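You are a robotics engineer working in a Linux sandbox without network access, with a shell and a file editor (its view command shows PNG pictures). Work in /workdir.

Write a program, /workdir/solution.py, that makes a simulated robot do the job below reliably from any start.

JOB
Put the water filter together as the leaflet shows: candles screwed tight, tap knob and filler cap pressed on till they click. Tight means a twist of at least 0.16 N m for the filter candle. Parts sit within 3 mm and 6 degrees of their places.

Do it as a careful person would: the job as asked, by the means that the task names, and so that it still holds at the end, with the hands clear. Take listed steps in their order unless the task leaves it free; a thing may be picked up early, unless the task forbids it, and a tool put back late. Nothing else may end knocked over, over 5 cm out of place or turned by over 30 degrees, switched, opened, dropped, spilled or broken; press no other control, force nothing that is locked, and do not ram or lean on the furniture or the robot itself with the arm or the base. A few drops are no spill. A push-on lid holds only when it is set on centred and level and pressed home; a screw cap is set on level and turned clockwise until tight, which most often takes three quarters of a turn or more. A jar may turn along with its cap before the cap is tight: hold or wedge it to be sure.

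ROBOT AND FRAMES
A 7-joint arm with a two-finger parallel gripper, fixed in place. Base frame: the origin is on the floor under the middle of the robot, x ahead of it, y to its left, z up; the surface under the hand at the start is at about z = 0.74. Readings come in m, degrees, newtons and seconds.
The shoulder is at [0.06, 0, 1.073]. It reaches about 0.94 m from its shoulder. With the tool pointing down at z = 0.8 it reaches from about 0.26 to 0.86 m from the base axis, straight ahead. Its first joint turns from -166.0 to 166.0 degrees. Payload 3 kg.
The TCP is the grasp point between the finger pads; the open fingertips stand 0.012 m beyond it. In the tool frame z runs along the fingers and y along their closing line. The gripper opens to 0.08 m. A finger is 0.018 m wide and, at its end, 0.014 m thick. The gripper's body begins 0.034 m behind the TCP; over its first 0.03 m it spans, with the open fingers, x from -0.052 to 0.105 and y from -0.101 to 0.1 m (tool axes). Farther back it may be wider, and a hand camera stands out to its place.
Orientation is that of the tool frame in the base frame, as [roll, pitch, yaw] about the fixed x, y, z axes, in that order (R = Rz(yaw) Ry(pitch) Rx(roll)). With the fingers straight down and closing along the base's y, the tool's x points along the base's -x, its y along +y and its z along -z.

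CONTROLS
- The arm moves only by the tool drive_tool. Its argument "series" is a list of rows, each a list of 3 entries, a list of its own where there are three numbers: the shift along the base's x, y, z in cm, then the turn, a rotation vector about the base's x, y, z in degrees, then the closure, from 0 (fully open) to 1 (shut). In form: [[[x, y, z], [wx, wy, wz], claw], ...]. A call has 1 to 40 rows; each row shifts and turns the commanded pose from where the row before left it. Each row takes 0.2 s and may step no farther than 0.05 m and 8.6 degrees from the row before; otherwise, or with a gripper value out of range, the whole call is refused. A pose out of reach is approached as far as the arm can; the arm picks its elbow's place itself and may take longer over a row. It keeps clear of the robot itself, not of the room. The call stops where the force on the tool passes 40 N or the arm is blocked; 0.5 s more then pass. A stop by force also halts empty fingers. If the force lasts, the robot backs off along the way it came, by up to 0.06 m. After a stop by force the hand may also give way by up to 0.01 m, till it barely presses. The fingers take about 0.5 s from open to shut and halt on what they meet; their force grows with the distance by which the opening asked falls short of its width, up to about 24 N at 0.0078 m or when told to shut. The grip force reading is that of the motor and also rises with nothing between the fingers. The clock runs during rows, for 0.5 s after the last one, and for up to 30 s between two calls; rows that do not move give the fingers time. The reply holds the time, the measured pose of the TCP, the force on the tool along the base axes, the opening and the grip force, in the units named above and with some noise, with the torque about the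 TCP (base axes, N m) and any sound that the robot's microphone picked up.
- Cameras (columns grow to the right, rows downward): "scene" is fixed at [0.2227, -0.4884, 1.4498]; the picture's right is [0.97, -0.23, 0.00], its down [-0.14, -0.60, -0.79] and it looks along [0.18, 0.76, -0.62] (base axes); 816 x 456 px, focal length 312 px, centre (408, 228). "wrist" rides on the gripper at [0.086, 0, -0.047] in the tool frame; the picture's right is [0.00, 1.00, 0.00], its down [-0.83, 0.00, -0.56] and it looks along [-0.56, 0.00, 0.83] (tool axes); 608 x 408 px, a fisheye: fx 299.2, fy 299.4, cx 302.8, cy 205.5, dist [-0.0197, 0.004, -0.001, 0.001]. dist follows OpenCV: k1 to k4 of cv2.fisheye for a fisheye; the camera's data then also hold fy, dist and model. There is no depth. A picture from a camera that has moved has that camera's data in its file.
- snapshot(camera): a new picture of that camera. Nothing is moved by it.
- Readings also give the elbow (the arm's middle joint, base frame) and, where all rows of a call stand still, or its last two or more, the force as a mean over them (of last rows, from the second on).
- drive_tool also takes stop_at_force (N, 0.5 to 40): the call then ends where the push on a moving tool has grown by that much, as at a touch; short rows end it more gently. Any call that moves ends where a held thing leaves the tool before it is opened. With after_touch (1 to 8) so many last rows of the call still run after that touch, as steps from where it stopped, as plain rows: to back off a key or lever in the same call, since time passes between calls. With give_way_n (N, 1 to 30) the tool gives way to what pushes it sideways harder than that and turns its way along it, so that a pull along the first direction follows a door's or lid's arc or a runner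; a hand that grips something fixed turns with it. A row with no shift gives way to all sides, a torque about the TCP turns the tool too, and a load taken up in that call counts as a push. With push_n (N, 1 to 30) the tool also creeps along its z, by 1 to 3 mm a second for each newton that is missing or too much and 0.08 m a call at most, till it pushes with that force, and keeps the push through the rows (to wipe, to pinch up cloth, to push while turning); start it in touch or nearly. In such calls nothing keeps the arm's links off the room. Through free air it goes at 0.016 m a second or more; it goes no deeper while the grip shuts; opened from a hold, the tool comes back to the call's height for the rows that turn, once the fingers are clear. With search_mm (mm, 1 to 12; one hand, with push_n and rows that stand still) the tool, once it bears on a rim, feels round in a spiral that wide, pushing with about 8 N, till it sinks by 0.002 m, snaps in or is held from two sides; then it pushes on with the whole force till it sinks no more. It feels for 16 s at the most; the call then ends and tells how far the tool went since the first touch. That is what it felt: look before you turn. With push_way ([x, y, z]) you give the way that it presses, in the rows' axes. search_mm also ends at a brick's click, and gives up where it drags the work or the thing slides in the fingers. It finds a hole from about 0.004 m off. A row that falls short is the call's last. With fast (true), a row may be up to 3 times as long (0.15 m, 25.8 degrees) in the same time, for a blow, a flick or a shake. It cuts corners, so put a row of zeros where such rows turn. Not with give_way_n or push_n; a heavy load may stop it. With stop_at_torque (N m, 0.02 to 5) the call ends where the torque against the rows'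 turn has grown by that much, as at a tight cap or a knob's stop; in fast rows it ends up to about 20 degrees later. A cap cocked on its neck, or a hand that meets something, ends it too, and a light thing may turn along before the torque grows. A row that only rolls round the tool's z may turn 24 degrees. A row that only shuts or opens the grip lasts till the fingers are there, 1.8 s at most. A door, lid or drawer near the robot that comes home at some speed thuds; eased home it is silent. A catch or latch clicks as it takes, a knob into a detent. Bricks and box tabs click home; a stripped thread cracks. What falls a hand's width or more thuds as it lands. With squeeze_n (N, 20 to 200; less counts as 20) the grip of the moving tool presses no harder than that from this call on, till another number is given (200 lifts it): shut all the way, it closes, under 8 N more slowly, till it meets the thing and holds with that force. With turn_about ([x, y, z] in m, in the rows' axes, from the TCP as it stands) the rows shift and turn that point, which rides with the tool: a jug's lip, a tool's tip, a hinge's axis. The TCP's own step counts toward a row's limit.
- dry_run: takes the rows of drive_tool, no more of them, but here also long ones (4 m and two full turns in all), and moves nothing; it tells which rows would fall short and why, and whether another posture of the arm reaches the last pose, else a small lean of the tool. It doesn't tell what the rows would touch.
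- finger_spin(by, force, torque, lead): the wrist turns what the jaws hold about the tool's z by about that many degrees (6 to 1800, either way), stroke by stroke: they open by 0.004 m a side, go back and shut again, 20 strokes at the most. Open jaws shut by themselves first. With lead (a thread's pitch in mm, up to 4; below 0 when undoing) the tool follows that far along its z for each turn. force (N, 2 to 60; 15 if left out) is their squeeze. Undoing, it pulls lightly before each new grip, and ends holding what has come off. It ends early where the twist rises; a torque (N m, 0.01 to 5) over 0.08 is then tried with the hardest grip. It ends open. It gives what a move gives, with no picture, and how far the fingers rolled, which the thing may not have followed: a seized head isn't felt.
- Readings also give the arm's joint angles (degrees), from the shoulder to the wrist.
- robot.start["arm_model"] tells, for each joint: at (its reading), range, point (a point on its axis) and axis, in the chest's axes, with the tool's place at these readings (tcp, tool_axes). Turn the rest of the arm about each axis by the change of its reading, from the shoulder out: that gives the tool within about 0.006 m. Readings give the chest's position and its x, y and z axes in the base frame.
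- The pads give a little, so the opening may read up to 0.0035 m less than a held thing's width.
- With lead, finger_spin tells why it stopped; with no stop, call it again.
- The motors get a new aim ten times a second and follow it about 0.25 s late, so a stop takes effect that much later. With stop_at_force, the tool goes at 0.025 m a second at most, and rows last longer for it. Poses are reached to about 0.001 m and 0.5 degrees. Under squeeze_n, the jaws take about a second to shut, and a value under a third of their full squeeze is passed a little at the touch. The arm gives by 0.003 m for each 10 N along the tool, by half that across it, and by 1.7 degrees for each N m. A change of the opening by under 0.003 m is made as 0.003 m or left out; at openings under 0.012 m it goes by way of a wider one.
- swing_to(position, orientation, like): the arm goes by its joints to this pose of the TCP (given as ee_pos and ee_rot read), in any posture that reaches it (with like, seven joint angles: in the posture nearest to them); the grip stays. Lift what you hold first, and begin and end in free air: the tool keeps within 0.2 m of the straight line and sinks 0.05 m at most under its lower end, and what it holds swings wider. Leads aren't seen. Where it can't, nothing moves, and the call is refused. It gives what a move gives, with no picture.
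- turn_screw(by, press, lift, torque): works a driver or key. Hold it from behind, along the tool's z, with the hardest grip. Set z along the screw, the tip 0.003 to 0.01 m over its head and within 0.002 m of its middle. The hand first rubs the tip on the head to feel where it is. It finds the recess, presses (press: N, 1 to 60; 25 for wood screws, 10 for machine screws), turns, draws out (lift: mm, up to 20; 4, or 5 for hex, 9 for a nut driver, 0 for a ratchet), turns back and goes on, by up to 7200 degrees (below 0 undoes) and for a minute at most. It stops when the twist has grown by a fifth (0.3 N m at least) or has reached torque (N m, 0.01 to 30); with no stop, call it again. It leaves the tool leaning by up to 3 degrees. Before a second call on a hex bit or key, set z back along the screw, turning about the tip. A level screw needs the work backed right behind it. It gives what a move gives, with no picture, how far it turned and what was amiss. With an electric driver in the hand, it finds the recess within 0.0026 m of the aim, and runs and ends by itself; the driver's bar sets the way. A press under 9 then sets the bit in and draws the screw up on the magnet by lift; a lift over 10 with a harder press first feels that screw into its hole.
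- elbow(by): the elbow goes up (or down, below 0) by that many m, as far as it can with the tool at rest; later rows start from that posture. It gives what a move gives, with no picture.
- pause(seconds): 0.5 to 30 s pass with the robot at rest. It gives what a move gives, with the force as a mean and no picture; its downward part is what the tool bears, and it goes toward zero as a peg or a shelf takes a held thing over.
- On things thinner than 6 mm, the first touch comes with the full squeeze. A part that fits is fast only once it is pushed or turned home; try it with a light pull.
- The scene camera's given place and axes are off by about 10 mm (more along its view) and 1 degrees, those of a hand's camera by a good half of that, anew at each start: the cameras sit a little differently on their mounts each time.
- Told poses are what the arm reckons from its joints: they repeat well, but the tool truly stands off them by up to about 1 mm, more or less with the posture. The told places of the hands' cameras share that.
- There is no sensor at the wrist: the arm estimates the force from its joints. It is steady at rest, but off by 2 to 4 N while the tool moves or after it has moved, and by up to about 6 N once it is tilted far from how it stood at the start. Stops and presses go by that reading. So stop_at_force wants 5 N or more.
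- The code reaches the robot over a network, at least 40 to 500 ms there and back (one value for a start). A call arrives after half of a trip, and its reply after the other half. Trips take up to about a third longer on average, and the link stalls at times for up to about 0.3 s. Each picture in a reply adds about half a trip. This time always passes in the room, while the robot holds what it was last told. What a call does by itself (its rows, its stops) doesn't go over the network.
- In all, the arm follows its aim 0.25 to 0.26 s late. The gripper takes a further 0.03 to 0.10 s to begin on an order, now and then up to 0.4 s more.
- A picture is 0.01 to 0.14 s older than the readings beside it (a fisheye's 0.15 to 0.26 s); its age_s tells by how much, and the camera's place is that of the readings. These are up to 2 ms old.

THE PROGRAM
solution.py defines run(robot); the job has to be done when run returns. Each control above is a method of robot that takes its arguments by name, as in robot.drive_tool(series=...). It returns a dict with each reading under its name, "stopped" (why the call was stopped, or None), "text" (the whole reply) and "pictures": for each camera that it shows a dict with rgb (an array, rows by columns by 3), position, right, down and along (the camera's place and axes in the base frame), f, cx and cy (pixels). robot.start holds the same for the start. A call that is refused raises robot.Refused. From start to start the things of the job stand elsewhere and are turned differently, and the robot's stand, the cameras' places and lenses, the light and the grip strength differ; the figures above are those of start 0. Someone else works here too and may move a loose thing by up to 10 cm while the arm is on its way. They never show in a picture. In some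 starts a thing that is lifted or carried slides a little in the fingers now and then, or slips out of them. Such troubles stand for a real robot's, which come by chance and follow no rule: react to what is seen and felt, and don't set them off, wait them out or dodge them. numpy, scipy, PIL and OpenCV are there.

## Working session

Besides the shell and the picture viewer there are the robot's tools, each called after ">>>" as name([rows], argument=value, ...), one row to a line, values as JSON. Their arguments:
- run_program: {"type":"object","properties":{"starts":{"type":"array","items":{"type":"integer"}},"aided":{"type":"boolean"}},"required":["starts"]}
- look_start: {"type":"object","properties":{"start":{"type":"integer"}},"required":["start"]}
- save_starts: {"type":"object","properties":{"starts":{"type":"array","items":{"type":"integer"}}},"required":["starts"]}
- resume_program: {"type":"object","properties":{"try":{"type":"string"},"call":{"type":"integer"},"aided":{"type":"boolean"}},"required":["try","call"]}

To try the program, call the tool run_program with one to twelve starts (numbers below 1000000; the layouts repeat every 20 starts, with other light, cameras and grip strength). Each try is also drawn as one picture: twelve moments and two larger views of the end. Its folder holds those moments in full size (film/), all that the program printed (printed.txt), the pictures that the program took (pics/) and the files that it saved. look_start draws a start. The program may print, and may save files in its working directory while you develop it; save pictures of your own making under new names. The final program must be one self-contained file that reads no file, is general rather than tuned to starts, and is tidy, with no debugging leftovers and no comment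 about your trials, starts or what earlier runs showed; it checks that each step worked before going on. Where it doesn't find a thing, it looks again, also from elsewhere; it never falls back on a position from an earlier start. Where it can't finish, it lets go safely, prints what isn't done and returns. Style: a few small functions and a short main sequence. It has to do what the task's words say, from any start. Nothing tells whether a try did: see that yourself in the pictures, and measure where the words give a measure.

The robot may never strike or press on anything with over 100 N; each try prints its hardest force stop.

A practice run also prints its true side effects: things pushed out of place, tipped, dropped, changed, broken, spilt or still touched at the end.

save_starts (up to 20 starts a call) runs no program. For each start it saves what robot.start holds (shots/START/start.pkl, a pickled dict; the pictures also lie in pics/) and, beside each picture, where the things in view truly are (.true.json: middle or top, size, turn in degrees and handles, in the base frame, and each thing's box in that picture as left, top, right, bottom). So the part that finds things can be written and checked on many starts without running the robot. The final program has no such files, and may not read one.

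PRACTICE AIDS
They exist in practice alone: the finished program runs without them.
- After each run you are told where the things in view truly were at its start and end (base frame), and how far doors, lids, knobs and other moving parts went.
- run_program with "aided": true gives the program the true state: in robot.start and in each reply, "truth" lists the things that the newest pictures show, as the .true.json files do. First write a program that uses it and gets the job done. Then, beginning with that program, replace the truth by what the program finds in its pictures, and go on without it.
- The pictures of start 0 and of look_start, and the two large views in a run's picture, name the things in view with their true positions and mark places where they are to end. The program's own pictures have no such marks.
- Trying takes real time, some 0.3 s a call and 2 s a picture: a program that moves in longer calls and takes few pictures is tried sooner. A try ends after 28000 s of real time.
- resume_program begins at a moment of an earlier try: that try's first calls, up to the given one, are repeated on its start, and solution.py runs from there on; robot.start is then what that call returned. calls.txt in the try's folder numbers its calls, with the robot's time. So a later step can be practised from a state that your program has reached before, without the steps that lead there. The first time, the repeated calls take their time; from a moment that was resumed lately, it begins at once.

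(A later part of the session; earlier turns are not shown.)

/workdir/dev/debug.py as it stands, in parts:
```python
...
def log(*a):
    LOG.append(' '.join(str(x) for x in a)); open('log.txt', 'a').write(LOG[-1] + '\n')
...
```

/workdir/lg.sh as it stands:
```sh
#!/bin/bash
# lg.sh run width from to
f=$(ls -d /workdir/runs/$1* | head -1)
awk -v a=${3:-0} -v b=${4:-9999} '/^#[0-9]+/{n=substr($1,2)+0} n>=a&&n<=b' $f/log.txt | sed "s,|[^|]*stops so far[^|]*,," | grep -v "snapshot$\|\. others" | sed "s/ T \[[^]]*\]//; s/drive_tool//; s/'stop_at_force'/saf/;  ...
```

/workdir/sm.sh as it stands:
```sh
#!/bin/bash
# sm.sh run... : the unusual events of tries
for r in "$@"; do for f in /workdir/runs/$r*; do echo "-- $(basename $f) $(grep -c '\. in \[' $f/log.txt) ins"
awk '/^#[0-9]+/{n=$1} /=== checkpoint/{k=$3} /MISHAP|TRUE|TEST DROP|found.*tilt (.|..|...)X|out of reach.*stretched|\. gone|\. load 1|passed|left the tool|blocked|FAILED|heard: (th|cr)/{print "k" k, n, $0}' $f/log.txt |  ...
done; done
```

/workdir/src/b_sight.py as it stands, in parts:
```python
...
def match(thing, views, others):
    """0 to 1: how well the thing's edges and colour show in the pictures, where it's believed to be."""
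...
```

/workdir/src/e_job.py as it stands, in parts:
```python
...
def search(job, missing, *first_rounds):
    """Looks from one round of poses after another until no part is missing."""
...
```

>>> run_program(starts=[1031,1032,1033,1034,1035,1036,1037,1038,1040,1041,1042,1043], aided=true)

```text
start 1031: the program ran to its end; ended at 976 s after 359 calls; force stops 0; side effects: none; picture: runs/052_start1031/film.png
truly, at the start (base frame, m): drip dish middle [0.337, 0.47, 0.747], turned -40.0 degrees; drip grid middle [0.43, 0.405, 0.749], turned -46.0 degrees; clear lower tank middle [0.183, 0.679, 0.79], turned -40.0 degrees; mineral cartridge middle [0.275, 0.548, 0.778], turned -33.0 degrees; blue upper tank middle [0.419, 0.823, 0.778], turned -21.0 degrees; red sealing washer middle [0.532, 0.343, 0.744], turned -32.0 degrees; red sealing washer middle [0.58, 0.319, 0.744], turned -46.0 degrees; red sealing washer middle [0.739, 0.266, 0.744], turned -36.0 degrees; filter cover middle [0.782, 0.397, 0.762], turned -37.0 degrees; green filler sieve middle [0.465, 0.32, 0.755], turned -48.0 degrees; blue tap knob middle [0.661, 0.196, 0.749], turned -72.0 degrees; filter candle middle [0.593, 0.384, 0.777], turned -54.0 degrees; filter candle middle [0.67, 0.507, 0.777], turned -18.0 degrees; filter candle middle [0.687, 0.306, 0.777], turned -77.0 degrees; blue filler cap middle [0.545, 0.243, 0.754], turned -75.0 degrees
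truly, at the end (base frame, m): drip dish middle [0.447, 0.504, 0.754], turned -45.0 degrees; drip grid middle [0.447, 0.504, 0.76], turned -45.0 degrees; clear lower tank middle [0.494, 0.551, 0.874], turned -45.0 degrees; mineral cartridge middle [0.515, 0.572, 0.866], turned -53.0 degrees; blue upper tank middle [0.515, 0.572, 0.95], turned -44.0 degrees; filter cover middle [0.515, 0.573, 1.003], turned -44.0 degrees; green filler sieve middle [0.514, 0.574, 1.02], turned -36.0 degrees; blue tap knob middle [0.447, 0.503, 0.871], turned 39.0 degrees; blue filler cap middle [0.514, 0.574, 1.044], turned -54.0 degrees
DONE

start 1032: the program ran to its end; ended at 991 s after 352 calls; force stops 0; side effects: none; picture: runs/052_start1032/film.png
truly, at the start (base frame, m): drip dish middle [0.335, 0.482, 0.747], turned -38.0 degrees; drip grid middle [0.407, 0.381, 0.749], turned -23.0 degrees; clear lower tank middle [0.231, 0.689, 0.79], turned -42.0 degrees; mineral cartridge middle [0.247, 0.52, 0.778], turned -34.0 degrees; blue upper tank middle [0.398, 0.83, 0.778], turned -17.0 degrees; red sealing washer middle [0.562, 0.369, 0.744], turned -47.0 degrees; red sealing washer middle [0.713, 0.312, 0.744], turned -23.0 degrees; red sealing washer middle [0.594, 0.298, 0.744], turned -74.0 degrees; filter cover middle [0.727, 0.461, 0.762], turned -48.0 degrees; green filler sieve middle [0.483, 0.297, 0.755], turned -37.0 degrees; blue tap knob middle [0.683, 0.174, 0.749], turned -70.0 degrees; filter candle middle [0.588, 0.432, 0.777], turned -34.0 degrees; filter candle middle [0.635, 0.349, 0.777], turned -76.0 degrees; filter candle middle [0.735, 0.245, 0.777], turned -66.0 degrees; blue filler cap middle [0.54, 0.238, 0.754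], turned -43.0 degrees
truly, at the end (base frame, m): drip dish middle [0.447, 0.505, 0.754], turned -45.0 degrees; drip grid middle [0.446, 0.505, 0.76], turned -45.0 degrees; clear lower tank middle [0.494, 0.551, 0.874], turned -45.0 degrees; mineral cartridge middle [0.515, 0.572, 0.866], turned -34.0 degrees; blue upper tank middle [0.515, 0.573, 0.95], turned -44.0 degrees; filter cover middle [0.515, 0.573, 1.003], turned -44.0 degrees; green filler sieve middle [0.514, 0.574, 1.02], turned -36.0 degrees; blue tap knob middle [0.447, 0.503, 0.871], turned -89.0 degrees; blue filler cap middle [0.514, 0.574, 1.044], turned -22.0 degrees
DONE

start 1033: the program ran to its end; ended at 1099 s after 354 calls; force stops 0; side effects: none; picture: runs/052_start1033/film.png
truly, at the start (base frame, m): drip dish middle [0.328, 0.476, 0.747], turned -38.0 degrees; drip grid middle [0.393, 0.407, 0.749], turned -43.0 degrees; clear lower tank middle [0.2, 0.694, 0.79], turned -58.0 degrees; mineral cartridge middle [0.26, 0.531, 0.778], turned -40.0 degrees; blue upper tank middle [0.431, 0.808, 0.778], turned -48.0 degrees; red sealing washer middle [0.547, 0.356, 0.744], turned -38.0 degrees; red sealing washer middle [0.679, 0.298, 0.744], turned -31.0 degrees; red sealing washer middle [0.634, 0.238, 0.744], turned -52.0 degrees; filter cover middle [0.72, 0.429, 0.762], turned -41.0 degrees; green filler sieve middle [0.485, 0.303, 0.755], turned -73.0 degrees; blue tap knob middle [0.698, 0.221, 0.749], turned -20.0 degrees; filter candle middle [0.572, 0.411, 0.777], turned -37.0 degrees; filter candle middle [0.628, 0.355, 0.777], turned -29.0 degrees; filter candle middle [0.752, 0.258, 0.777], turned -39.0 degrees; blue filler cap middle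 [0.543, 0.227, 0.754], turned -53.0 degrees; filter stand middle [0.488, 0.544, 0.785], turned -45.0 degrees
truly, at the end (base frame, m): drip dish middle [0.446, 0.504, 0.754], turned -45.0 degrees; drip grid middle [0.446, 0.504, 0.76], turned -44.0 degrees; clear lower tank middle [0.494, 0.552, 0.874], turned -45.0 degrees; mineral cartridge middle [0.515, 0.572, 0.866], turned -50.0 degrees; blue upper tank middle [0.515, 0.573, 0.95], turned -46.0 degrees; filter cover middle [0.515, 0.574, 1.003], turned -46.0 degrees; green filler sieve middle [0.514, 0.575, 1.02], turned -64.0 degrees; blue tap knob middle [0.446, 0.505, 0.872], turned 39.0 degrees; blue filler cap middle [0.514, 0.575, 1.044], turned -24.0 degrees; filter stand middle [0.488, 0.544, 0.785], turned -45.0 degrees
DONE

start 1034: the program ran to its end; ended at 934 s after 355 calls; force stops 0; side effects: none; picture: runs/052_start1034/film.png
truly, at the start (base frame, m): drip dish middle [0.328, 0.478, 0.747], turned -40.0 degrees; drip grid middle [0.402, 0.394, 0.749], turned -60.0 degrees; clear lower tank middle [0.193, 0.695, 0.79], turned -54.0 degrees; mineral cartridge middle [0.267, 0.534, 0.778], turned -55.0 degrees; blue upper tank middle [0.372, 0.813, 0.778], turned -65.0 degrees; red sealing washer middle [0.519, 0.37, 0.744], turned -40.0 degrees; red sealing washer middle [0.582, 0.394, 0.744], turned -44.0 degrees; red sealing washer middle [0.667, 0.232, 0.744], turned -46.0 degrees; filter cover middle [0.774, 0.377, 0.762], turned -52.0 degrees; green filler sieve middle [0.483, 0.304, 0.755], turned -43.0 degrees; blue tap knob middle [0.722, 0.198, 0.749], turned -52.0 degrees; filter candle middle [0.62, 0.455, 0.777], turned -28.0 degrees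; filter candle middle [0.644, 0.351, 0.777], turned -35.0 degrees; filter candle middle [0.71, 0.29, 0.777], turned -41.0 degrees; blue filler cap middle [0.552, 0.248, 0.754], turned -34.0 degrees
truly, at the end (base frame, m): drip dish middle [0.447, 0.503, 0.754], turned -46.0 degrees; drip grid middle [0.447, 0.503, 0.76], turned -47.0 degrees; clear lower tank middle [0.494, 0.551, 0.874], turned -45.0 degrees; mineral cartridge middle [0.516, 0.572, 0.866], turned -75.0 degrees; blue upper tank middle [0.516, 0.572, 0.95], turned -46.0 degrees; filter cover middle [0.516, 0.572, 1.003], turned -46.0 degrees; green filler sieve middle [0.515, 0.573, 1.02], turned -54.0 degrees; blue tap knob middle [0.446, 0.504, 0.871], turned 48.0 degrees; blue filler cap middle [0.515, 0.573, 1.044], turned -15.0 degrees
DONE

start 1035: the program ran to its end; ended at 1066 s after 346 calls; force stops 0; side effects: none; picture: runs/052_start1035/film.png
truly, at the start (base frame, m): drip dish middle [0.36, 0.472, 0.747], turned -44.0 degrees; drip grid middle [0.416, 0.359, 0.749], turned -53.0 degrees; clear lower tank middle [0.276, 0.65, 0.79], turned -46.0 degrees; mineral cartridge middle [0.23, 0.533, 0.778], turned -30.0 degrees; blue upper tank middle [0.367, 0.842, 0.778], turned -47.0 degrees; red sealing washer middle [0.557, 0.362, 0.744], turned -34.0 degrees; red sealing washer middle [0.585, 0.305, 0.744], turned -65.0 degrees; red sealing washer middle [0.662, 0.245, 0.744], turned -57.0 degrees; filter cover middle [0.766, 0.419, 0.762], turned -55.0 degrees; green filler sieve middle [0.494, 0.299, 0.755], turned -42.0 degrees; blue tap knob middle [0.614, 0.197, 0.749], turned -31.0 degrees; filter candle middle [0.605, 0.41, 0.777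], turned -60.0 degrees; filter candle middle [0.66, 0.358, 0.777], turned -63.0 degrees; filter candle middle [0.737, 0.28, 0.777], turned -29.0 degrees; blue filler cap middle [0.551, 0.237, 0.754], turned -33.0 degrees
truly, at the end (base frame, m): drip dish middle [0.447, 0.504, 0.754], turned -45.0 degrees; drip grid middle [0.447, 0.505, 0.76], turned -44.0 degrees; clear lower tank middle [0.494, 0.551, 0.874], turned -45.0 degrees; mineral cartridge middle [0.515, 0.573, 0.866], turned -69.0 degrees; blue upper tank middle [0.515, 0.572, 0.95], turned -45.0 degrees; filter cover middle [0.515, 0.572, 1.003], turned -45.0 degrees; green filler sieve middle [0.514, 0.572, 1.02], turned -43.0 degrees; blue tap knob middle [0.446, 0.503, 0.871], turned 69.0 degrees; blue filler cap middle [0.514, 0.572, 1.044], turned -3.0 degrees
DONE

start 1036: the program ran to its end; ended at 1131 s after 396 calls; force stops 0; side effects: none; picture: runs/052_start1036/film.png
truly, at the start (base frame, m): drip dish middle [0.341, 0.463, 0.747], turned -51.0 degrees; drip grid middle [0.438, 0.372, 0.749], turned -52.0 degrees; clear lower tank middle [0.205, 0.704, 0.79], turned -44.0 degrees; mineral cartridge middle [0.255, 0.558, 0.778], turned -47.0 degrees; blue upper tank middle [0.34, 0.842, 0.778], turned -19.0 degrees; red sealing washer middle [0.534, 0.358, 0.744], turned -42.0 degrees; red sealing washer middle [0.618, 0.459, 0.744], turned -8.0 degrees; red sealing washer middle [0.683, 0.232, 0.744], turned -23.0 degrees; filter cover middle [0.772, 0.386, 0.762], turned -36.0 degrees; green filler sieve middle [0.492, 0.308, 0.755], turned -45.0 degrees; blue tap knob middle [0.741, 0.185, 0.749], turned -57.0 degrees; filter candle middle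 [0.595, 0.379, 0.777], turned -50.0 degrees; filter candle middle [0.66, 0.346, 0.777], turned -15.0 degrees; filter candle middle [0.741, 0.269, 0.777], turned -29.0 degrees; blue filler cap middle [0.556, 0.232, 0.754], turned -41.0 degrees
truly, at the end (base frame, m): drip dish middle [0.446, 0.503, 0.754], turned -45.0 degrees; drip grid middle [0.446, 0.504, 0.76], turned -45.0 degrees; clear lower tank middle [0.494, 0.551, 0.874], turned -45.0 degrees; mineral cartridge middle [0.515, 0.573, 0.866], turned -58.0 degrees; blue upper tank middle [0.515, 0.572, 0.95], turned -45.0 degrees; filter cover middle [0.515, 0.572, 1.003], turned -45.0 degrees; green filler sieve middle [0.515, 0.573, 1.02], turned -35.0 degrees; blue tap knob middle [0.446, 0.504, 0.871], turned 53.0 degrees; blue filler cap middle [0.515, 0.573, 1.045], turned -21.0 degrees
DONE

start 1037: the program ran to its end; ended at 1237 s after 416 calls; force stops 0; side effects: none; picture: runs/052_start1037/film.png
truly, at the start (base frame, m): drip dish middle [0.35, 0.472, 0.747], turned -36.0 degrees; drip grid middle [0.437, 0.385, 0.749], turned -49.0 degrees; clear lower tank middle [0.21, 0.717, 0.79], turned -42.0 degrees; mineral cartridge middle [0.254, 0.545, 0.778], turned -68.0 degrees; blue upper tank middle [0.373, 0.801, 0.778], turned -56.0 degrees; red sealing washer middle [0.524, 0.364, 0.744], turned -75.0 degrees; red sealing washer middle [0.581, 0.329, 0.744], turned -43.0 degrees; red sealing washer middle [0.678, 0.303, 0.744], turned -21.0 degrees; filter cover middle [0.756, 0.458, 0.762], turned -39.0 degrees; green filler sieve middle [0.492, 0.303, 0.755], turned -46.0 degrees; blue tap knob middle [0.629, 0.188, 0.749], turned -53.0 degrees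; filter candle middle [0.594, 0.429, 0.777], turned -57.0 degrees; filter candle middle [0.637, 0.376, 0.777], turned -61.0 degrees; filter candle middle [0.722, 0.236, 0.777], turned -27.0 degrees; blue filler cap middle [0.566, 0.217, 0.754], turned -44.0 degrees
truly, at the end (base frame, m): drip dish middle [0.447, 0.504, 0.754], turned -45.0 degrees; drip grid middle [0.446, 0.503, 0.76], turned -45.0 degrees; clear lower tank middle [0.494, 0.551, 0.874], turned -45.0 degrees; mineral cartridge middle [0.515, 0.572, 0.866], turned -89.0 degrees; blue upper tank middle [0.515, 0.572, 0.95], turned -46.0 degrees; filter cover middle [0.515, 0.573, 1.003], turned -46.0 degrees; green filler sieve middle [0.515, 0.574, 1.02], turned -36.0 degrees; blue tap knob middle [0.446, 0.504, 0.871], turned 37.0 degrees; blue filler cap middle [0.515, 0.574, 1.044], turned -14.0 degrees
DONE

start 1038: the program ran to its end; ended at 1062 s after 378 calls; force stops 0; side effects: none; picture: runs/052_start1038/film.png
truly, at the start (base frame, m): drip dish middle [0.336, 0.477, 0.747], turned -66.0 degrees; drip grid middle [0.437, 0.387, 0.749], turned -42.0 degrees; clear lower tank middle [0.202, 0.675, 0.79], turned -61.0 degrees; mineral cartridge middle [0.256, 0.536, 0.778], turned -49.0 degrees; blue upper tank middle [0.351, 0.816, 0.778], turned -43.0 degrees; red sealing washer middle [0.52, 0.364, 0.744], turned -59.0 degrees; red sealing washer middle [0.7, 0.313, 0.744], turned -52.0 degrees; red sealing washer middle [0.613, 0.282, 0.744], turned -28.0 degrees; filter cover middle [0.72, 0.427, 0.762], turned -45.0 degrees; green filler sieve middle [0.483, 0.308, 0.755], turned -45.0 degrees; blue tap knob middle [0.631, 0.16, 0.749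], turned -52.0 degrees; filter candle middle [0.594, 0.417, 0.777], turned -46.0 degrees; filter candle middle [0.646, 0.349, 0.777], turned -62.0 degrees; filter candle middle [0.72, 0.243, 0.777], turned -33.0 degrees; blue filler cap middle [0.558, 0.243, 0.754], turned -46.0 degrees
truly, at the end (base frame, m): drip dish middle [0.447, 0.503, 0.754], turned -46.0 degrees; drip grid middle [0.447, 0.503, 0.76], turned -45.0 degrees; clear lower tank middle [0.494, 0.551, 0.874], turned -45.0 degrees; mineral cartridge middle [0.514, 0.573, 0.866], turned -68.0 degrees; blue upper tank middle [0.515, 0.572, 0.95], turned -45.0 degrees; filter cover middle [0.515, 0.572, 1.003], turned -45.0 degrees; green filler sieve middle [0.515, 0.573, 1.02], turned -45.0 degrees; blue tap knob middle [0.446, 0.503, 0.871], turned 19.0 degrees; blue filler cap middle [0.515, 0.573, 1.044], turned -25.0 degrees
DONE

start 1040: the program ran to its end; ended at 1048 s after 365 calls; force stops 0; side effects: none; picture: runs/052_start1040/film.png
truly, at the start (base frame, m): drip dish middle [0.324, 0.45, 0.747], turned -34.0 degrees; drip grid middle [0.429, 0.383, 0.749], turned -34.0 degrees; clear lower tank middle [0.231, 0.699, 0.79], turned -44.0 degrees; mineral cartridge middle [0.292, 0.549, 0.778], turned -42.0 degrees; blue upper tank middle [0.393, 0.799, 0.778], turned -66.0 degrees; red sealing washer middle [0.55, 0.358, 0.744], turned -12.0 degrees; red sealing washer middle [0.605, 0.31, 0.744], turned -53.0 degrees; red sealing washer middle [0.643, 0.27, 0.744], turned -40.0 degrees; filter cover middle [0.758, 0.42, 0.762], turned -54.0 degrees; green filler sieve middle [0.484, 0.293, 0.755], turned -56.0 degrees; blue tap knob middle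 [0.654, 0.199, 0.749], turned -48.0 degrees; filter candle middle [0.602, 0.422, 0.777], turned -52.0 degrees; filter candle middle [0.662, 0.335, 0.777], turned -54.0 degrees; filter candle middle [0.725, 0.255, 0.777], turned -61.0 degrees; blue filler cap middle [0.561, 0.223, 0.754], turned -45.0 degrees; filter stand middle [0.488, 0.545, 0.785], turned -45.0 degrees
truly, at the end (base frame, m): drip dish middle [0.446, 0.504, 0.754], turned -45.0 degrees; drip grid middle [0.446, 0.504, 0.76], turned -44.0 degrees; clear lower tank middle [0.494, 0.551, 0.874], turned -45.0 degrees; mineral cartridge middle [0.514, 0.572, 0.866], turned -22.0 degrees; blue upper tank middle [0.515, 0.572, 0.95], turned -46.0 degrees; filter cover middle [0.515, 0.573, 1.003], turned -46.0 degrees; green filler sieve middle [0.516, 0.574, 1.02], turned -47.0 degrees; blue tap knob middle [0.446, 0.504, 0.871], turned -58.0 degrees; blue filler cap middle [0.516, 0.574, 1.044], turned -16.0 degrees; filter stand middle [0.488, 0.545, 0.785], turned -45.0 degrees
DONE

start 1041: the program ran to its end; ended at 949 s after 333 calls; force stops 0; side effects: none; picture: runs/052_start1041/film.png
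truly, at the start (base frame, m): drip dish middle [0.325, 0.451, 0.747], turned -48.0 degrees; drip grid middle [0.442, 0.384, 0.749], turned -32.0 degrees; clear lower tank middle [0.202, 0.695, 0.79], turned -60.0 degrees; mineral cartridge middle [0.269, 0.528, 0.778], turned -43.0 degrees; blue upper tank middle [0.34, 0.826, 0.778], turned -60.0 degrees; red sealing washer middle [0.533, 0.342, 0.744], turned -39.0 degrees; red sealing washer middle [0.627, 0.328, 0.744], turned -36.0 degrees; red sealing washer middle [0.663, 0.272, 0.744], turned -69.0 degrees; filter cover middle [0.794, 0.438, 0.762], turned -57.0 degrees; green filler sieve middle [0.484, 0.292, 0.755], turned -41.0 degrees; blue tap knob middle [0.65, 0.166, 0.749], turned -58.0 degrees; filter candle middle [0.605, 0.388, 0.777], turned -50.0 degrees; filter candle middle [0.695, 0.358, 0.777], turned -25.0 degrees; filter candle middle [0.767, 0.303, 0.777], turned -69.0 degrees; blue filler cap middle [0.552, 0.246, 0.754], turned -45.0 degrees
truly, at the end (base frame, m): drip dish middle [0.447, 0.504, 0.754], turned -45.0 degrees; drip grid middle [0.447, 0.504, 0.76], turned -46.0 degrees; clear lower tank middle [0.494, 0.551, 0.874], turned -45.0 degrees; mineral cartridge middle [0.514, 0.571, 0.866], turned -62.0 degrees; blue upper tank middle [0.515, 0.572, 0.95], turned -45.0 degrees; filter cover middle [0.514, 0.572, 1.003], turned -45.0 degrees; blue tap knob middle [0.446, 0.503, 0.871], turned 41.0 degrees
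DONE

start 1042: the program ran to its end; ended at 1065 s after 377 calls; force stops 0; side effects: wf sieve on the floor; picture: runs/052_start1042/film.png
truly, at the start (base frame, m): drip dish middle [0.315, 0.495, 0.747], turned -12.0 degrees; drip grid middle [0.423, 0.366, 0.749], turned -45.0 degrees; clear lower tank middle [0.206, 0.706, 0.79], turned -46.0 degrees; mineral cartridge middle [0.348, 0.616, 0.778], turned -38.0 degrees; blue upper tank middle [0.391, 0.839, 0.778], turned -19.0 degrees; red sealing washer middle [0.52, 0.37, 0.744], turned -42.0 degrees; red sealing washer middle [0.595, 0.301, 0.744], turned -45.0 degrees; red sealing washer middle [0.685, 0.241, 0.744], turned -41.0 degrees; filter cover middle [0.723, 0.43, 0.762], turned -54.0 degrees; green filler sieve middle [0.494, 0.283, 0.755], turned -60.0 degrees; blue tap knob middle [0.601, 0.152, 0.749], turned -46.0 degrees; filter candle middle [0.604, 0.373, 0.777], turned -56.0 degrees; filter candle middle [0.662, 0.324, 0.777], turned -48.0 degrees; filter candle middle [0.731, 0.274, 0.777], turned -54.0 degrees; blue filler cap middle [0.577, 0.232, 0.754], turned -39.0 degrees
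truly, at the end (base frame, m): drip dish middle [0.446, 0.504, 0.754], turned -45.0 degrees; drip grid middle [0.446, 0.504, 0.76], turned -44.0 degrees; clear lower tank middle [0.493, 0.551, 0.874], turned -45.0 degrees; mineral cartridge middle [0.514, 0.572, 0.866], turned 64.0 degrees; blue upper tank middle [0.514, 0.572, 0.95], turned -45.0 degrees; filter cover middle [0.514, 0.572, 1.003], turned -46.0 degrees; green filler sieve middle [0.223, 0.186, 0.025], turned -44.0 degrees; blue tap knob middle [0.446, 0.503, 0.871], turned 55.0 degrees; blue filler cap middle [0.577, 0.232, 0.754], turned -39.0 degrees
FAILED Trouble('no filler sieve is in sight')

start 1043: the program ran to its end; ended at 1074 s after 370 calls; force stops 0; side effects: none; picture: runs/052_start1043/film.png
truly, at the start (base frame, m): drip dish middle [0.31, 0.455, 0.747], turned -48.0 degrees; drip grid middle [0.415, 0.398, 0.749], turned -50.0 degrees; clear lower tank middle [0.212, 0.692, 0.79], turned -41.0 degrees; mineral cartridge middle [0.274, 0.551, 0.778], turned -54.0 degrees; blue upper tank middle [0.438, 0.819, 0.778], turned -40.0 degrees; red sealing washer middle [0.554, 0.346, 0.744], turned -65.0 degrees; red sealing washer middle [0.607, 0.31, 0.744], turned -44.0 degrees; red sealing washer middle [0.693, 0.23, 0.744], turned -23.0 degrees; filter cover middle [0.783, 0.422, 0.762], turned -56.0 degrees; green filler sieve middle [0.484, 0.31, 0.755], turned -44.0 degrees; blue tap knob middle [0.664, 0.185, 0.749], turned -39.0 degrees; filter candle middle [0.573, 0.415, 0.777], turned -30.0 degrees; filter candle middle [0.66, 0.369, 0.777], turned -44.0 degrees; filter candle middle [0.733, 0.275, 0.777], turned -33.0 degrees; blue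 filler cap middle [0.558, 0.234, 0.754], turned -52.0 degrees
truly, at the end (base frame, m): drip dish middle [0.448, 0.504, 0.754], turned -45.0 degrees; drip grid middle [0.448, 0.504, 0.76], turned -46.0 degrees; clear lower tank middle [0.494, 0.55, 0.874], turned -45.0 degrees; mineral cartridge middle [0.515, 0.572, 0.866], turned -73.0 degrees; blue upper tank middle [0.515, 0.571, 0.95], turned -45.0 degrees; filter cover middle [0.515, 0.572, 1.003], turned -45.0 degrees; green filler sieve middle [0.515, 0.572, 1.02], turned -34.0 degrees; blue tap knob middle [0.447, 0.503, 0.871], turned 81.0 degrees; blue filler cap middle [0.514, 0.572, 1.045], turned -21.0 degrees
DONE
```

```bash
cd /workdir; grep -n "checkpoint 13" runs/052_start1042/log.txt; awk '/checkpoint 13/{f=1} f' runs/052_start1042/log.txt | cut -c1-260 | head -24; W=150 N=8 ./sm.sh 052 | head -60
```

```text
490:=== checkpoint 13 call 321 cpu 48
=== checkpoint 13 call 321 cpu 48
#322 drive_tool {} rows 21 t919 p [0.4946, 0.2836, 0.851] F [-0.4, -0.5, 2.0] T [0.11, -0.02, -0.05] o75.8 q [ 32  17   1 134  -1  30 -61] 
#323 snapshot
   . confirm rival 0.90 sieve m0.90 S [ 188.7 -219.8   -0. ] up [ 0. -0.] yaw -0.0 H [ -0.5   0.8 110.5] err [-0.1  0.8  1.1] tilt 0
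#324 drive_tool {'stop_at_force': 6} rows 21 t924 p [0.4946, 0.2841, 0.7762] F [0.3, 0.9, 1.5] T [-0.14, 0.09, 0.05] o75.8 q [ 32  28   1 132  -1  21 -61] 
#325 snapshot
   . confirm rival 0.92 sieve m0.92 S [ 188.5 -219.7   -0. ] up [ 0. -0.] yaw -0.0 H [ 0.   0.6 35.7] err [-0.2  1.1  1.1] tilt 0
   . joint sieve m0.91 S [ 188.6 -219.7    0. ] up [ 0. -0.] yaw -0.0 H [ 0.1  0.6 35.7] err [-0.2  1.   1.1] tilt 0
#326 drive_tool {} rows 3 t926 p [0.4947, 0.2842, 0.7763] F [0.2, 1.0, 1.4] T [-0.15, 0.06, 0.05] o56.2 q [ 32  28   1 132  -1  21 -61] 
#327 drive_tool {} rows 6 t928 p [0.4949, 0.2838, 0.8059] F [0.7, 0.2, 1.6] T [-0.08, 0.04, 0.06] o56.2 q [ 31  23   2 133  -1  24 -61] 
#328 snapshot
   . load 0 0.6 px 0.00 sieve m0.71 S [ 189.7 -219.6   30.1] up [0.2 0.2] yaw -0.1 H [ 0.6 -0.1 35.3] err [-0.2  0.3  1.2] tilt 0
#329 drive_tool {} rows 23 t930 p [0.4945, 0.2834, 0.9342] F [-0.6, 0.7, 2.1] T [-0.15, -0.06, -0.05] o0.0 q [ 30   6   3 133   0  41 -62] stopped in row 5: the held thing left the tool; the commanded pose is now the measured one
#330 snapshot
   . TRUE SLIDE green filler sieve [ 84.7 254.4 768.3] tilt 99 at [0.247 0.18  0.145]
   . MISHAP sieve m0.00 S [ 189.8 -220.   158.4] up [ 0.1 -0.1] yaw -0.0 H [ 0.6 -0.1 35.3] err [247.5 102.9 769.5] tilt 99
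#331 drive_tool {} rows 7 t932 p [0.4945, 0.2836, 0.9837] F [1.0, 1.5, 2.5] T [-0.2, 0.11, 0.1] o0.0 q [ 30   1   3 131   0  48 -62] 
#332 drive_tool {} rows 26 t938 p [0.4766, 0.2925, 0.9295] F [-2.3, 2.0, 3.8] T [-0.3, -0.17, 0.14] o80.0 q [ 30   6   5 135  -1  40  63] 
#333 snapshot
#334 drive_tool {} rows 18 t943 p [0.4857, 0.265, 0.9298] F [-0.7, 4.0, 1.0] T [-0.46, 0.06, -0.06] o80.0 q [ 23   4   9 136  -1  39 -30] 
#335 snapshot
#336 drive_tool {} rows 19 t948 p [0.5121, 0.2731, 0.9296] F [-0.3, 0.4, 2.8] T [-0.08, -0.08, 0.13] o80.0 q [  17    9   14  131   -3   41 -120] 
#337 snapshot
   . found filler sieve sieve m0.07 S [ 68.4 236.   -0. ] up [0. 0.] yaw 0.0 H [   5.5 -472.7  187.5] err [507.6 505.5 731. ] tilt 71
-- 052_start1031 15 ins
k5 #144 . load 1 2.9 px 0.41 tank m0.80 S [-252.7 123.9 46.7] H [0.9 -46.2 63.1] err [-0.4 0.5 -0.5] tilt 18
k7 #182 . load 1 0.7 px 0.25 washer m0.68 S [-1.8 0.6 200.3] H [-0.4 0.1 16.6] err [-0.2 0.7 -1.] tilt 1
k10 #238 . MISHAP candle m0.00 S [-301.2 -224.7 -0.] H [0.2 -0.5 73.3] err [-32.3 39.4 -0.3] tilt 0
-- 052_start1032 15 ins
k5 #140 . load 1 1.6 px 0.24 tank m0.70 S [-272.6 113. 47.1] H [0.5 -46.2 63.1] err [-2.6 0.6 0.5] tilt 18
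k7 #179 . load 1 3.8 px 0.08 washer m0.55 S [249.6 -138.6 31.9] H [1.2 -0. 14.6] err [-1. 0.8 1.1] tilt 2
k8 #200 . TRUE SLIDE red sealing washer [-2.5 -1.7 0.4] tilt 2 at [0.559 0.53 0.969]
k11 #268 . TRUE SLIDE filter candle [2.1 -0.4 0.3] tilt 1 at [0.515 0.572 1.]
-- 052_start1033 15 ins
k5 #139 . load 1 1.9 px 0.41 tank m0.71 S [-225.3 127.9 53.9] H [0.8 -46.1 63.2] err [0.2 0. 1.3] tilt 24
k12 #297 . load 1 2.4 px 0.10 cover m0.71 S [245.7 42.5 30.5] H [13.9 -0. 45.3] err [0.5 -0. 1.4] tilt 0
-- 052_start1034 15 ins
k0 #29 . load 1 3.8 px 0.20 dish m0.61 S [-65.6 -196.7 27.7] H [-8.6 38.6 22.7] err [1.9 1.6 -1.2] tilt 0
k5 #141 . load 1 2.6 px 0.69 tank m0.77 S [-267.8 79.9 39.5] H [6.8 -46.3 62.] err [-0.3 0.8 0.9] tilt 11
-- 052_start1035 16 ins
k5 #145 . load 1 3.1 px 0.21 tank m0.77 S [-296. 107. 53.4] H [0.6 -46.3 62.9] err [-0.5 0.9 -0.5] tilt 24
k6 #163 . load 1 0.8 px 0.13 washer m0.66 S [-60.8 1.6 224.6] H [-1. -0. 15.3] err [-0. 1.9 -0.9] tilt 1
k6 #165 . load 1 0.9 px 0.19 washer m0.68 S [-61.5 -0.4 200.1] H [-1. -0. 15.2] err [-1. 1.9 -1.4] tilt 1
k7 #180 . load 1 0.7 px 0.15 washer m0.60 S [-2.1 2.3 224.3] H [-0.3 -0. 16.1] err [-0. 1.8 -1.1] tilt 1
-- 052_start1036 15 ins
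k5 #188 . load 1 2.1 px 0.43 tank m0.79 S [-322. 80.3 46.5] H [0. -46.1 62.3] err [-0.1 -0.1 0.6] tilt 17
k6 #203 . MISHAP washer m0.00 S [-119.4 -210.5 -0.] H [0.6 0.1 17.5] err [77. -33.1 -0.1] tilt 0
-- 052_start1037 15 ins
k1 #43 . MISHAP grid m0.00 S [76.1 -188.1 -0.] H [-8. 0.8 34.5] err [73.8 -28.6 -0.4] tilt 0
k5 #163 . MISHAP tank m0.00 S [-262.9 60.3 0.] H [0.4 -32.6 70.] err [-1.5 -0.2 -0.9] tilt 0
k5 #174 . MISHAP tank m0.00 S [-263.1 60.4 -0.] H [-0.4 -32.2 70.7] err [-1.6 -0. -0.9] tilt 0
k5 #189 . MISHAP tank m0.00 S [-260.7 71.3 41.3] H [0.1 -45.8 62.] err [-1.2 0.7 -0.3] tilt 12
-- 052_start1038 15 ins
k0 #28 . load 1 3.4 px 0.06 dish m0.59 S [-58.6 -192.6 28.2] H [-10.6 38.6 23.3] err [3.4 1.5 -2.] tilt 0
k1 #43 . MISHAP grid m0.00 S [74.8 -186.6 0.] H [-9.8 -1.9 34.1] err [58.9 -23.7 0.3] tilt 0
k5 #158 . load 1 2.5 px 0.52 tank m0.83 S [-289.2 66.3 39.7] H [-0.4 -46.3 62.9] err [-0.7 -0.2 0.7] tilt 12
k6 #181 . load 1 0.8 px 0.06 washer m0.71 S [-61.3 0.3 200.4] H [-1. 0. 15.7] err [-0. 0.5 0.2] tilt 1
-- 052_start1040 15 ins
k6 #155 . MISHAP washer m0.00 S [175.6 -127.5 0.] H [0.8 0.1 18.] err [-52.9 -40.4 0.8] tilt 0
k6 #169 . load 1 1.2 px 0.23 washer m0.82 S [248.6 -123.6 30.2] H [-0.1 0. 17.9] err [-0.3 -0.2 1.] tilt 0
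k6 #171 . load 1 0.4 px 0.13 washer m0.72 S [-62.1 0.2 226.1] H [-0.5 0. 18.1] err [0.1 0.8 0.8] tilt 1
k7 #189 . load 1 0.8 px 0.06 washer m0.81 S [-3.7 1.6 226.8] H [-0.5 -0. 17.] err [-0.5 1.5 0.5] tilt 1
k7 #193 . load 1 0.8 px 0.18 washer m0.83 S [-1.4 0.3 200.4] H [-0.5 0. 17.] err [-0.9 2. 0.2] tilt 1
-- 052_start1041 15 ins
k0 #31 . load 1 1.2 px 0.08 dish m0.64 S [-0.5 -96.9 14.5] H [-7.4 38.5 21.4] err [-0.5 -0.2 -0.1] tilt 1
k5 #119 . load 1 2.6 px 0.47 tank m0.72 S [-300.7 66.4 40.9] H [6.4 -46.1 62.] err [-0.2 0.5 0.4] tilt 12
-- 052_start1042 14 ins
k4 #110 #110 {} t238 p [0.3482, 0.617, 0.8433] F [-0.8, 2.3, 1.5] o0.0 |stopped in row 6: the held thing left the tool; the commanded pose is now the 
k4 #111 . MISHAP cartridge m0.00 S [-149.9 -87.5 30.3] H [0.3 -0.1 72.5] err [0.7 4.8 31.3] tilt 0
k5 #141 . load 1 1.8 px 0.15 tank m0.72 S [-286.6 119.3 53.6] H [-0.1 -46.1 62.8] err [-1.1 0.1 0.9] tilt 23
k8 #193 #193 {} t408 p [0.1628, 0.6459, 0.8184] F [-0.8, 0.9, 0.4] o27.9 heard: thud|stopped in row 32: the held thing left the tool; the commanded po
k8 #194 . TRUE SLIDE red sealing washer [8.4 -0.5 60.4] tilt 0 at [0.163 0.646 0.744]
k8 #197 . MISHAP washer m0.00 S [-301.3 -197.2 60.9] H [9.4 0. 66.3] err [-0.1 -0.2 61.4] tilt 0
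k13 #329 #329 {} t930 p [0.4945, 0.2834, 0.9342] F [-0.6, 0.7, 2.1] o0.0 stopped in row 5: the held thing left the tool; the commanded pose is now the
k13 #330 . TRUE SLIDE green filler sieve [84.7 254.4 768.3] tilt 99 at [0.247 0.18 0.145]
-- 052_start1043 15 ins
k5 #157 . load 1 2.5 px 0.16 tank m0.79 S [-231.8 139.9 53.5] H [-0.8 -46.3 63.6] err [-0.8 -0.1 0.] tilt 24
k9 #221 . MISHAP candle m0.00 S [-165.2 -225.1 -0.] H [0.3 -0.2 73.7] err [40.2 -78.4 -0.2] tilt 0
```

```bash
cd /workdir; cat > /tmp/slips.py <<'EOF'
import re,glob,numpy as np
seen=set()
for f in sorted(glob.glob('/workdir/runs/0[2-9]*/log.txt')):
    L=open(f).read().split('\n'); k=None; name=f.split('/')[-2]
    for i,l in enumerate(L):
        m=re.match(r'=== checkpoint (\d+)',l)
        if m:k=int(m[1])
        if 'left the tool' in l and 'TEST' not in l:
            p=np.array(re.search(r' p \[(.*?)\]',l)[1].split(','),float); row=re.search(r'row (\d+)',l)
            mis=next((x for x in L[i+1:i+8] if 'MISHAP' in x),'')
            m=re.search(r'MISHAP (\w+) .* err \[(.*?)\] tilt (\d+)',mis)
            if m:
                e=np.array(m[2].split(),float)
                print(name,'k',k,m[1],'z %.3f'%p[2],'row',row and row[1],'of',re.search(r'rows (\d+)',l)[1],'fall %.0f'%e[2],'side %.0f'%np.hypot(*e[:2]),'tilt',m[3])
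EOF
python3 /tmp/slips.py | sort -k4,4 -s | awk '{print}' | head -90
```

```text
022_start27 k 4 cartridge z 0.843 row 5 of 6 fall 31 side 5 tilt 0
022_start27 k 4 cartridge z 0.999 row 6 of 23 fall 187 side 39 tilt 0
022_start26 k 0 dish z 0.796 row 17 of 18 fall 31 side 3 tilt 0
022_start21 k 7 washer z 0.757 row 3 of 3 fall -0 side 1 tilt 0
022_start21 k 7 washer z 0.757 row 3 of 3 fall -0 side 1 tilt 0
022_start21 k 7 washer z 0.757 row 3 of 3 fall -0 side 1 tilt 0
022_start21 k 8 washer z 0.756 row 3 of 3 fall -0 side 0 tilt 0
022_start22 k 8 washer z 0.756 row 3 of 3 fall -0 side 1 tilt 0
022_start22 k 8 washer z 0.757 row 3 of 3 fall -0 side 1 tilt 0
022_start22 k 8 washer z 0.757 row 3 of 3 fall -0 side 1 tilt 0
022_start22 k 8 washer z 0.756 row 3 of 3 fall -0 side 1 tilt 0
022_start22 k 8 washer z 0.757 row 2 of 3 fall -0 side 1 tilt 0
022_start22 k 8 washer z 0.757 row 3 of 3 fall -0 side 1 tilt 0
022_start22 k 8 washer z 0.757 row 2 of 3 fall -0 side 1 tilt 0
022_start22 k 8 washer z 0.757 row 3 of 3 fall -0 side 1 tilt 0
022_start22 k 8 washer z 0.757 row 3 of 3 fall -0 side 1 tilt 0
022_start22 k 8 washer z 0.756 row 2 of 3 fall -0 side 1 tilt 0
022_start22 k 8 washer z 0.756 row 2 of 3 fall -0 side 1 tilt 0
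022_start22 k 8 washer z 0.757 row 2 of 3 fall -0 side 1 tilt 0
022_start22 k 8 washer z 0.757 row 3 of 3 fall -0 side 2 tilt 0
022_start22 k 8 washer z 0.757 row 2 of 3 fall -0 side 2 tilt 0
022_start22 k 8 washer z 0.757 row 3 of 3 fall -0 side 2 tilt 0
022_start22 k 8 washer z 0.756 row 3 of 3 fall -0 side 0 tilt 0
022_start22 k 8 washer z 0.757 row 3 of 3 fall -0 side 0 tilt 0
022_start22 k 8 washer z 0.756 row 3 of 3 fall -0 side 0 tilt 0
022_start22 k 8 washer z 0.757 row 2 of 3 fall -0 side 1 tilt 0
022_start22 k 8 washer z 0.757 row 3 of 3 fall -0 side 1 tilt 0
022_start22 k 8 washer z 0.757 row 3 of 3 fall -0 side 1 tilt 0
022_start22 k 8 washer z 0.756 row 2 of 3 fall -0 side 1 tilt 0
022_start22 k 8 washer z 0.756 row 3 of 3 fall -0 side 1 tilt 0
022_start22 k 8 washer z 0.757 row 2 of 3 fall -0 side 1 tilt 0
022_start22 k 8 washer z 0.756 row 3 of 3 fall -0 side 1 tilt 0
022_start22 k 8 washer z 0.757 row 3 of 3 fall -0 side 1 tilt 0
022_start22 k 8 washer z 0.757 row 3 of 3 fall -0 side 1 tilt 0
022_start22 k 8 washer z 0.757 row 2 of 3 fall -0 side 2 tilt 0
022_start22 k 8 washer z 0.757 row 2 of 3 fall -0 side 2 tilt 0
022_start22 k 8 washer z 0.757 row 2 of 3 fall -0 side 2 tilt 0Traceback (most recent call last):
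  File "/tmp/slips.py", line 9, in <module>
    p=np.array(re.search(r' p \[(.*?)\]',l)[1].split(','),float); row=re.search(r'row (\d+)',l)
               ~~~~~~~~~~~~~~~~~~~~~~~~~~~~^^^
TypeError: 'NoneType' object is not subscriptable
```

```bash
cd /workdir; sed -i "s/if 'left the tool' in l and 'TEST' not in l:/if 'left the tool' in l and 'TEST' not in l and ' p [' in l and 'rows 3 ' not in l:/" /tmp/slips.py; python3 /tmp/slips.py | sort -k4,4 -s | cut -c1-90
```

```text
026_start43 k 11 candle z 0.843 row 6 of 6 fall 30 side 2 tilt 0
026_start49 k 11 candle z 0.938 row 4 of 22 fall 144 side 82 tilt 91
029_start52 k 9 candle z 0.923 row 3 of 24 fall 127 side 61 tilt 91
029_start53 k 3 candle z 1.023 row 9 of 30 fall 228 side 39 tilt 91
029_start57 k 9 candle z 1.094 row 9 of 22 fall 279 side 16 tilt 3
030_start69 k 9 candle z 0.842 row 6 of 6 fall 25 side 5 tilt 9
039_start81 k 9 candle z 0.957 row 4 of 25 fall 144 side 90 tilt 0
045_start1012 k 9 candle z 0.842 row 5 of 6 fall 29 side 1 tilt 0
045_start1017 k 5 candle z 0.844 row 5 of 6 fall 31 side 1 tilt 0
045_start1018 k 8 candle z 0.951 row 5 of 27 fall 156 side 67 tilt 91
045_start1018 k 9 candle z 0.962 row 5 of 23 fall 167 side 67 tilt 91
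045_start1018 k 9 candle z 0.978 row 5 of 23 fall 183 side 69 tilt 91
045_start1018 k 9 candle z 0.797 row 6 of 6 fall 28 side 12 tilt 91
045_start1019 k 2 candle z 0.841 row 6 of 6 fall 28 side 1 tilt 0
046_start1025 k 9 candle z 0.844 row 6 of 6 fall 30 side 8 tilt 1
048_start2001 k 11 candle z 0.932 row 4 of 34 fall 138 side 168 tilt 91
048_start2002 k 10 candle z 0.844 row 5 of 6 fall 30 side 1 tilt 0
049_start2001 k 11 candle z 0.794 row 5 of 6 fall 30 side 6 tilt 91
051_start2010 k 9 candle z 0.980 row 5 of 26 fall 185 side 66 tilt 91
051_start2013 k 10 candle z 0.844 row 6 of 6 fall 30 side 2 tilt 0
051_start2013 k 11 candle z 0.979 row 5 of 26 fall 185 side 61 tilt 91
051_start2016 k 9 candle z 0.842 row 6 of 6 fall 29 side 1 tilt 0
024_start32 k 14 cap z 1.074 row 10 of 24 fall 308 side 47 tilt 0
022_start27 k 4 cartridge z 0.843 row 5 of 6 fall 31 side 5 tilt 0
022_start27 k 4 cartridge z 0.999 row 6 of 23 fall 187 side 39 tilt 0
039_start76 k 4 cartridge z 0.969 row 5 of 23 fall 172 side 74 tilt 90
045_start1016 k 4 cartridge z 0.843 row 6 of 6 fall 30 side 1 tilt 0
048_start2001 k 4 cartridge z 0.930 row 4 of 23 fall 118 side 1 tilt 0
048_start2019 k 4 cartridge z 1.028 row 8 of 23 fall 215 side 10 tilt 0
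052_start1042 k 4 cartridge z 0.843 row 6 of 6 fall 31 side 5 tilt 0
026_start51 k 12 cover z 1.108 row 12 of 26 fall 321 side 78 tilt 0
045_start1014 k 12 cover z 0.967 row 5 of 22 fall 179 side 8 tilt 0
045_start1014 k 12 cover z 0.815 row 6 of 6 fall 274 side 320 tilt 0
046_start1021 k 12 cover z 1.090 row 9 of 26 fall 302 side 14 tilt 0
050_start2001 k 11 cover z 0.888 row 4 of 18 fall 101 side 4 tilt 0
022_start26 k 0 dish z 0.796 row 17 of 18 fall 31 side 3 tilt 0
026_start42 k 0 dish z 0.882 row 7 of 19 fall 124 side 25 tilt 0
039_start75 k 0 dish z 0.882 row 10 of 17 fall 115 side 45 tilt 18
039_start78 k 0 dish z 0.883 row 10 of 18 fall 125 side 87 tilt 180
046_start1025 k 0 dish z 0.789 row 6 of 6 fall 31 side 4 tilt 0
026_start48 k 1 grid z 0.887 row 6 of 16 fall 122 side 36 tilt 0
039_start76 k 1 grid z 0.888 row 6 of 17 fall 123 side 43 tilt 0
048_start2003 k 1 grid z 0.795 row 6 of 6 fall 30 side 3 tilt 0
029_start57 k 3 knob z 0.790 row 5 of 6 fall 30 side 1 tilt 90
026_start44 k 13 sieve z 1.086 row 16 of 22 fall 311 side 263 tilt 180
052_start1042 k 13 sieve z 0.934 row 5 of 23 fall 770 side 268 tilt 99
026_start48 k 2 tank z 0.854 row 6 of 6 fall 30 side 6 tilt 0
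030_start69 k 5 tank z 0.832 row 6 of 6 fall 30 side 0 tilt 0
039_start59 k 5 tank z 0.939 row 5 of 20 fall 152 side 81 tilt 0
039_start59 k 5 tank z 1.010 row 9 of 19 fall 187 side 173 tilt 110
045_start1013 k 5 tank z 0.941 row 5 of 19 fall 154 side 80 tilt 0
046_start1026 k 5 tank z 0.986 row 6 of 19 fall 188 side 93 tilt 92
051_start2012 k 5 tank z 0.986 row 6 of 19 fall 181 side 90 tilt 50
024_start32 k 8 washer z 1.028 row 13 of 38 fall 240 side 12 tilt 53
026_start45 k 8 washer z 1.026 row 24 of 39 fall 94 side 94 tilt 0
052_start1042 k 8 washer z 0.818 row 32 of 35 fall 61 side 0 tilt 0
```

```bash
cd /workdir; ./lg.sh 052_start1037 210 156 205 | head -70
```

```text
#156 {saf: 5} t385 p [0.25, 0.5398, 0.8123] F [-0.8, -0.4, 1.6] o22.8  12: FORCE
#157 {} t387 p [0.25, 0.5399, 0.8123] F [-0.7, -0.1, 0.8] o28.8 
#158 {} t389 p [0.2495, 0.5398, 0.8622] F [0.2, 0.1, 0.2] o28.8 
 . confirm rival 0.74 candle m0.74 S [-165.6 -210.3 -0.] up [-0. -0.] yaw 39.9 H [0.2 0.7 123.1] err [-1.9 -0.5 -0.9] tilt 0
#160 {} t394 p [0.3348, 0.7735, 0.8758] F [-0.2, -0.4, -1.3] o31.8 
 . confirm rival 0.82 tank m0.82 S [-262.9 60.3 0.] up [0. -0.] yaw -10.5 H [-2.5 -16. 143.2] err [-1.5 -0.2 -0.9] tilt 0
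#162 {saf: 6} t400 p [0.3328, 0.7749, 0.8007] F [-0.7, -0.6, -0.7] o31.8 
 . confirm rival 0.00 tank m0.13 S [-262.8 60.4 0.] up [-0. -0.] yaw -10.5 H [0.6 -32.7 70.] err [-1.3 -0.3 -0.9] tilt 0
 . MISHAP tank m0.00 S [-262.9 60.3 0.] up [0. -0.] yaw -10.5 H [0.4 -32.6 70.] err [-1.5 -0.2 -0.9] tilt 0
#164 {} t403 p [0.333, 0.7747, 0.8508] F [-0.3, -0.1, 0.0] o31.8 
#165 {} t409 p [0.3346, 0.7465, 0.929] F [0.5, -0.3, 0.0] o80.0 
#167 {} t414 p [0.3596, 0.7375, 0.9293] F [0.5, 2.1, 0.1] o80.0 
#169 {} t420 p [0.3652, 0.7351, 0.9289] F [0.2, 0.5, 0.6] o80.0 
 . found upper tank tank m0.82 S [-262.5 60.7 0.] up [0. -0.] yaw -10.6 H [14.9 -63. 190.2] err [-1. -0.2 -0.9] tilt 0
#171 {} t428 p [0.3351, 0.774, 0.8755] F [-0.5, -1.5, -0.4] o31.4 
 . confirm rival 0.84 tank m0.84 S [-263.1 60.4 -0.] up [0. -0.] yaw -10.5 H [-1.8 -15.4 142.9] err [-1.6 -0. -0.9] tilt 0
#173 {saf: 6} t434 p [0.3335, 0.7742, 0.8014] F [0.5, -0.7, -0.3] o31.4 
 . confirm rival 0.00 tank m0.11 S [-263.1 60.4 -0.] up [0. -0.] yaw -10.5 H [-0.4 -32.2 70.7] err [-1.6 -0.1 -0.9] tilt 0
 . MISHAP tank m0.00 S [-263.1 60.4 -0.] up [0. -0.] yaw -10.5 H [-0.4 -32.2 70.7] err [-1.6 -0. -0.9] tilt 0
#175 {} t437 p [0.3337, 0.7742, 0.8515] F [-1.2, 0.5, -0.4] o31.4 
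#176 {} t443 p [0.3351, 0.7455, 0.9295] F [0.1, 0.8, 0.5] o79.6 
#178 {} t448 p [0.3595, 0.7364, 0.9301] F [0.5, -0.2, 0.5] o79.6 
#180 {} t454 p [0.3651, 0.7337, 0.9297] F [-0.1, 0.7, -0.6] o79.6 
 . found upper tank tank m0.82 S [-262.5 60.7 0.] up [0. -0.] yaw -10.6 H [15.7 -63.3 191.3] err [-1. -0.3 -0.9] tilt 0
#182 {} t462 p [0.3352, 0.7726, 0.876] F [0.3, -1.8, 0.7] o31.1 
 . confirm rival 0.82 tank m0.82 S [-263. 60.3 -0.] up [-0. -0.] yaw -10.5 H [-3.3 -15.9 143.5] err [-1.5 -0.2 -0.9] tilt 0
#184 {saf: 6} t468 p [0.334, 0.7738, 0.8008] F [-0.8, -1.1, 0.2] o31.1 
#185 {saf: 6} t471 p [0.3331, 0.7744, 0.8008] F [-0.1, -1.1, -0.6] o31.1 
 . confirm rival 0.00 tank m0.40 S [-262.8 60.4 -0.] up [-0. -0.] yaw -10.5 H [0.1 -32.6 70.1] err [-1.4 -0.3 -0.9] tilt 0
 . joint tank m0.83 S [-262.9 60.4 -0.] up [-0. -0.] yaw -10.5 H [0. -32.5 70.1] err [-1.5 -0.2 -0.9] tilt 0
#187 {} t475 p [0.3332, 0.7741, 0.8013] F [-0.3, -1.1, -0.3] o2.9 
#188 {} t478 p [0.3332, 0.7743, 0.8315] F [-0.9, -1.4, -2.1] o2.9 
 . load 0 1.6 px 0.00 tank m0.05 S [-260.7 71.3 41.3] up [-1.9 -11.] yaw -10.4 H [0.1 -45.8 62.] err [-1.2 0.7 -0.3] tilt 12
 . MISHAP tank m0.00 S [-260.7 71.3 41.3] up [-1.9 -11.] yaw -10.4 H [0.1 -45.8 62.] err [-1.2 0.7 -0.3] tilt 12
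#190 {} t481 p [0.3275, 0.7491, 0.8409] F [-0.1, 0.2, -0.9] o2.9 
 . load 0 1.5 px 0.00 tank m0.05 S [-248.7 38.4 40.3] up [0.2 0.1] yaw -10.9 H [-0.1 -46. 61.9] err [-0.8 0.1 -0.6] tilt 0
#192 {saf: 5} t486 p [0.326, 0.7527, 0.8015] F [-1.2, 1.5, 2.2] o2.9 
#193 {} t488 p [0.3256, 0.7517, 0.8018] F [-1.6, -0.9, 0.8] o14.9 
#194 {} t490 p [0.325, 0.7498, 0.8483] F [-0.2, 0.6, 0.6] o14.9 
#195 {} t496 p [0.3365, 0.7446, 0.9288] F [0.2, -0.5, 1.0] o79.5 
#197 {} t502 p [0.3598, 0.7362, 0.9294] F [-0.7, -0.4, 0.4] o79.5 
#199 {} t507 p [0.3655, 0.7333, 0.9292] F [0.5, -1.1, 0.2] o79.5 
 . found upper tank tank m0.85 S [-251.9 38.9 0.] up [0. 0.] yaw -10.5 H [4.8 -42.6 190.5] err [-0.8 -0.2 -0.9] tilt 0
#201 {} t515 p [0.3284, 0.7496, 0.8761] F [-0.3, 0.0, 0.6] o31.0 
 . confirm rival 0.83 tank m0.83 S [-252.1 38.6 0.] up [0. 0.] yaw -10.5 H [-3.3 -29.3 141.2] err [-1.2 -0.2 -0.9] tilt 0
#203 {saf: 6} t522 p [0.3248, 0.7519, 0.8005] F [1.1, -0.4, 0.8] o31.0 
 . confirm rival 0.00 tank m0.34 S [-252.1 38.7 0.] up [0. 0.] yaw -10.5 H [0.7 -40.1 65.9] err [-1.2 -0.2 -0.9] tilt 0
 . joint tank m0.83 S [-252.1 38.7 0.] up [0. -0.] yaw -10.5 H [0.7 -40.1 65.9] err [-1.2 -0.2 -0.9] tilt 0
#205 {} t524 p [0.3245, 0.7515, 0.7998] F [-0.1, -0.3, 1.1] o2.9 
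```

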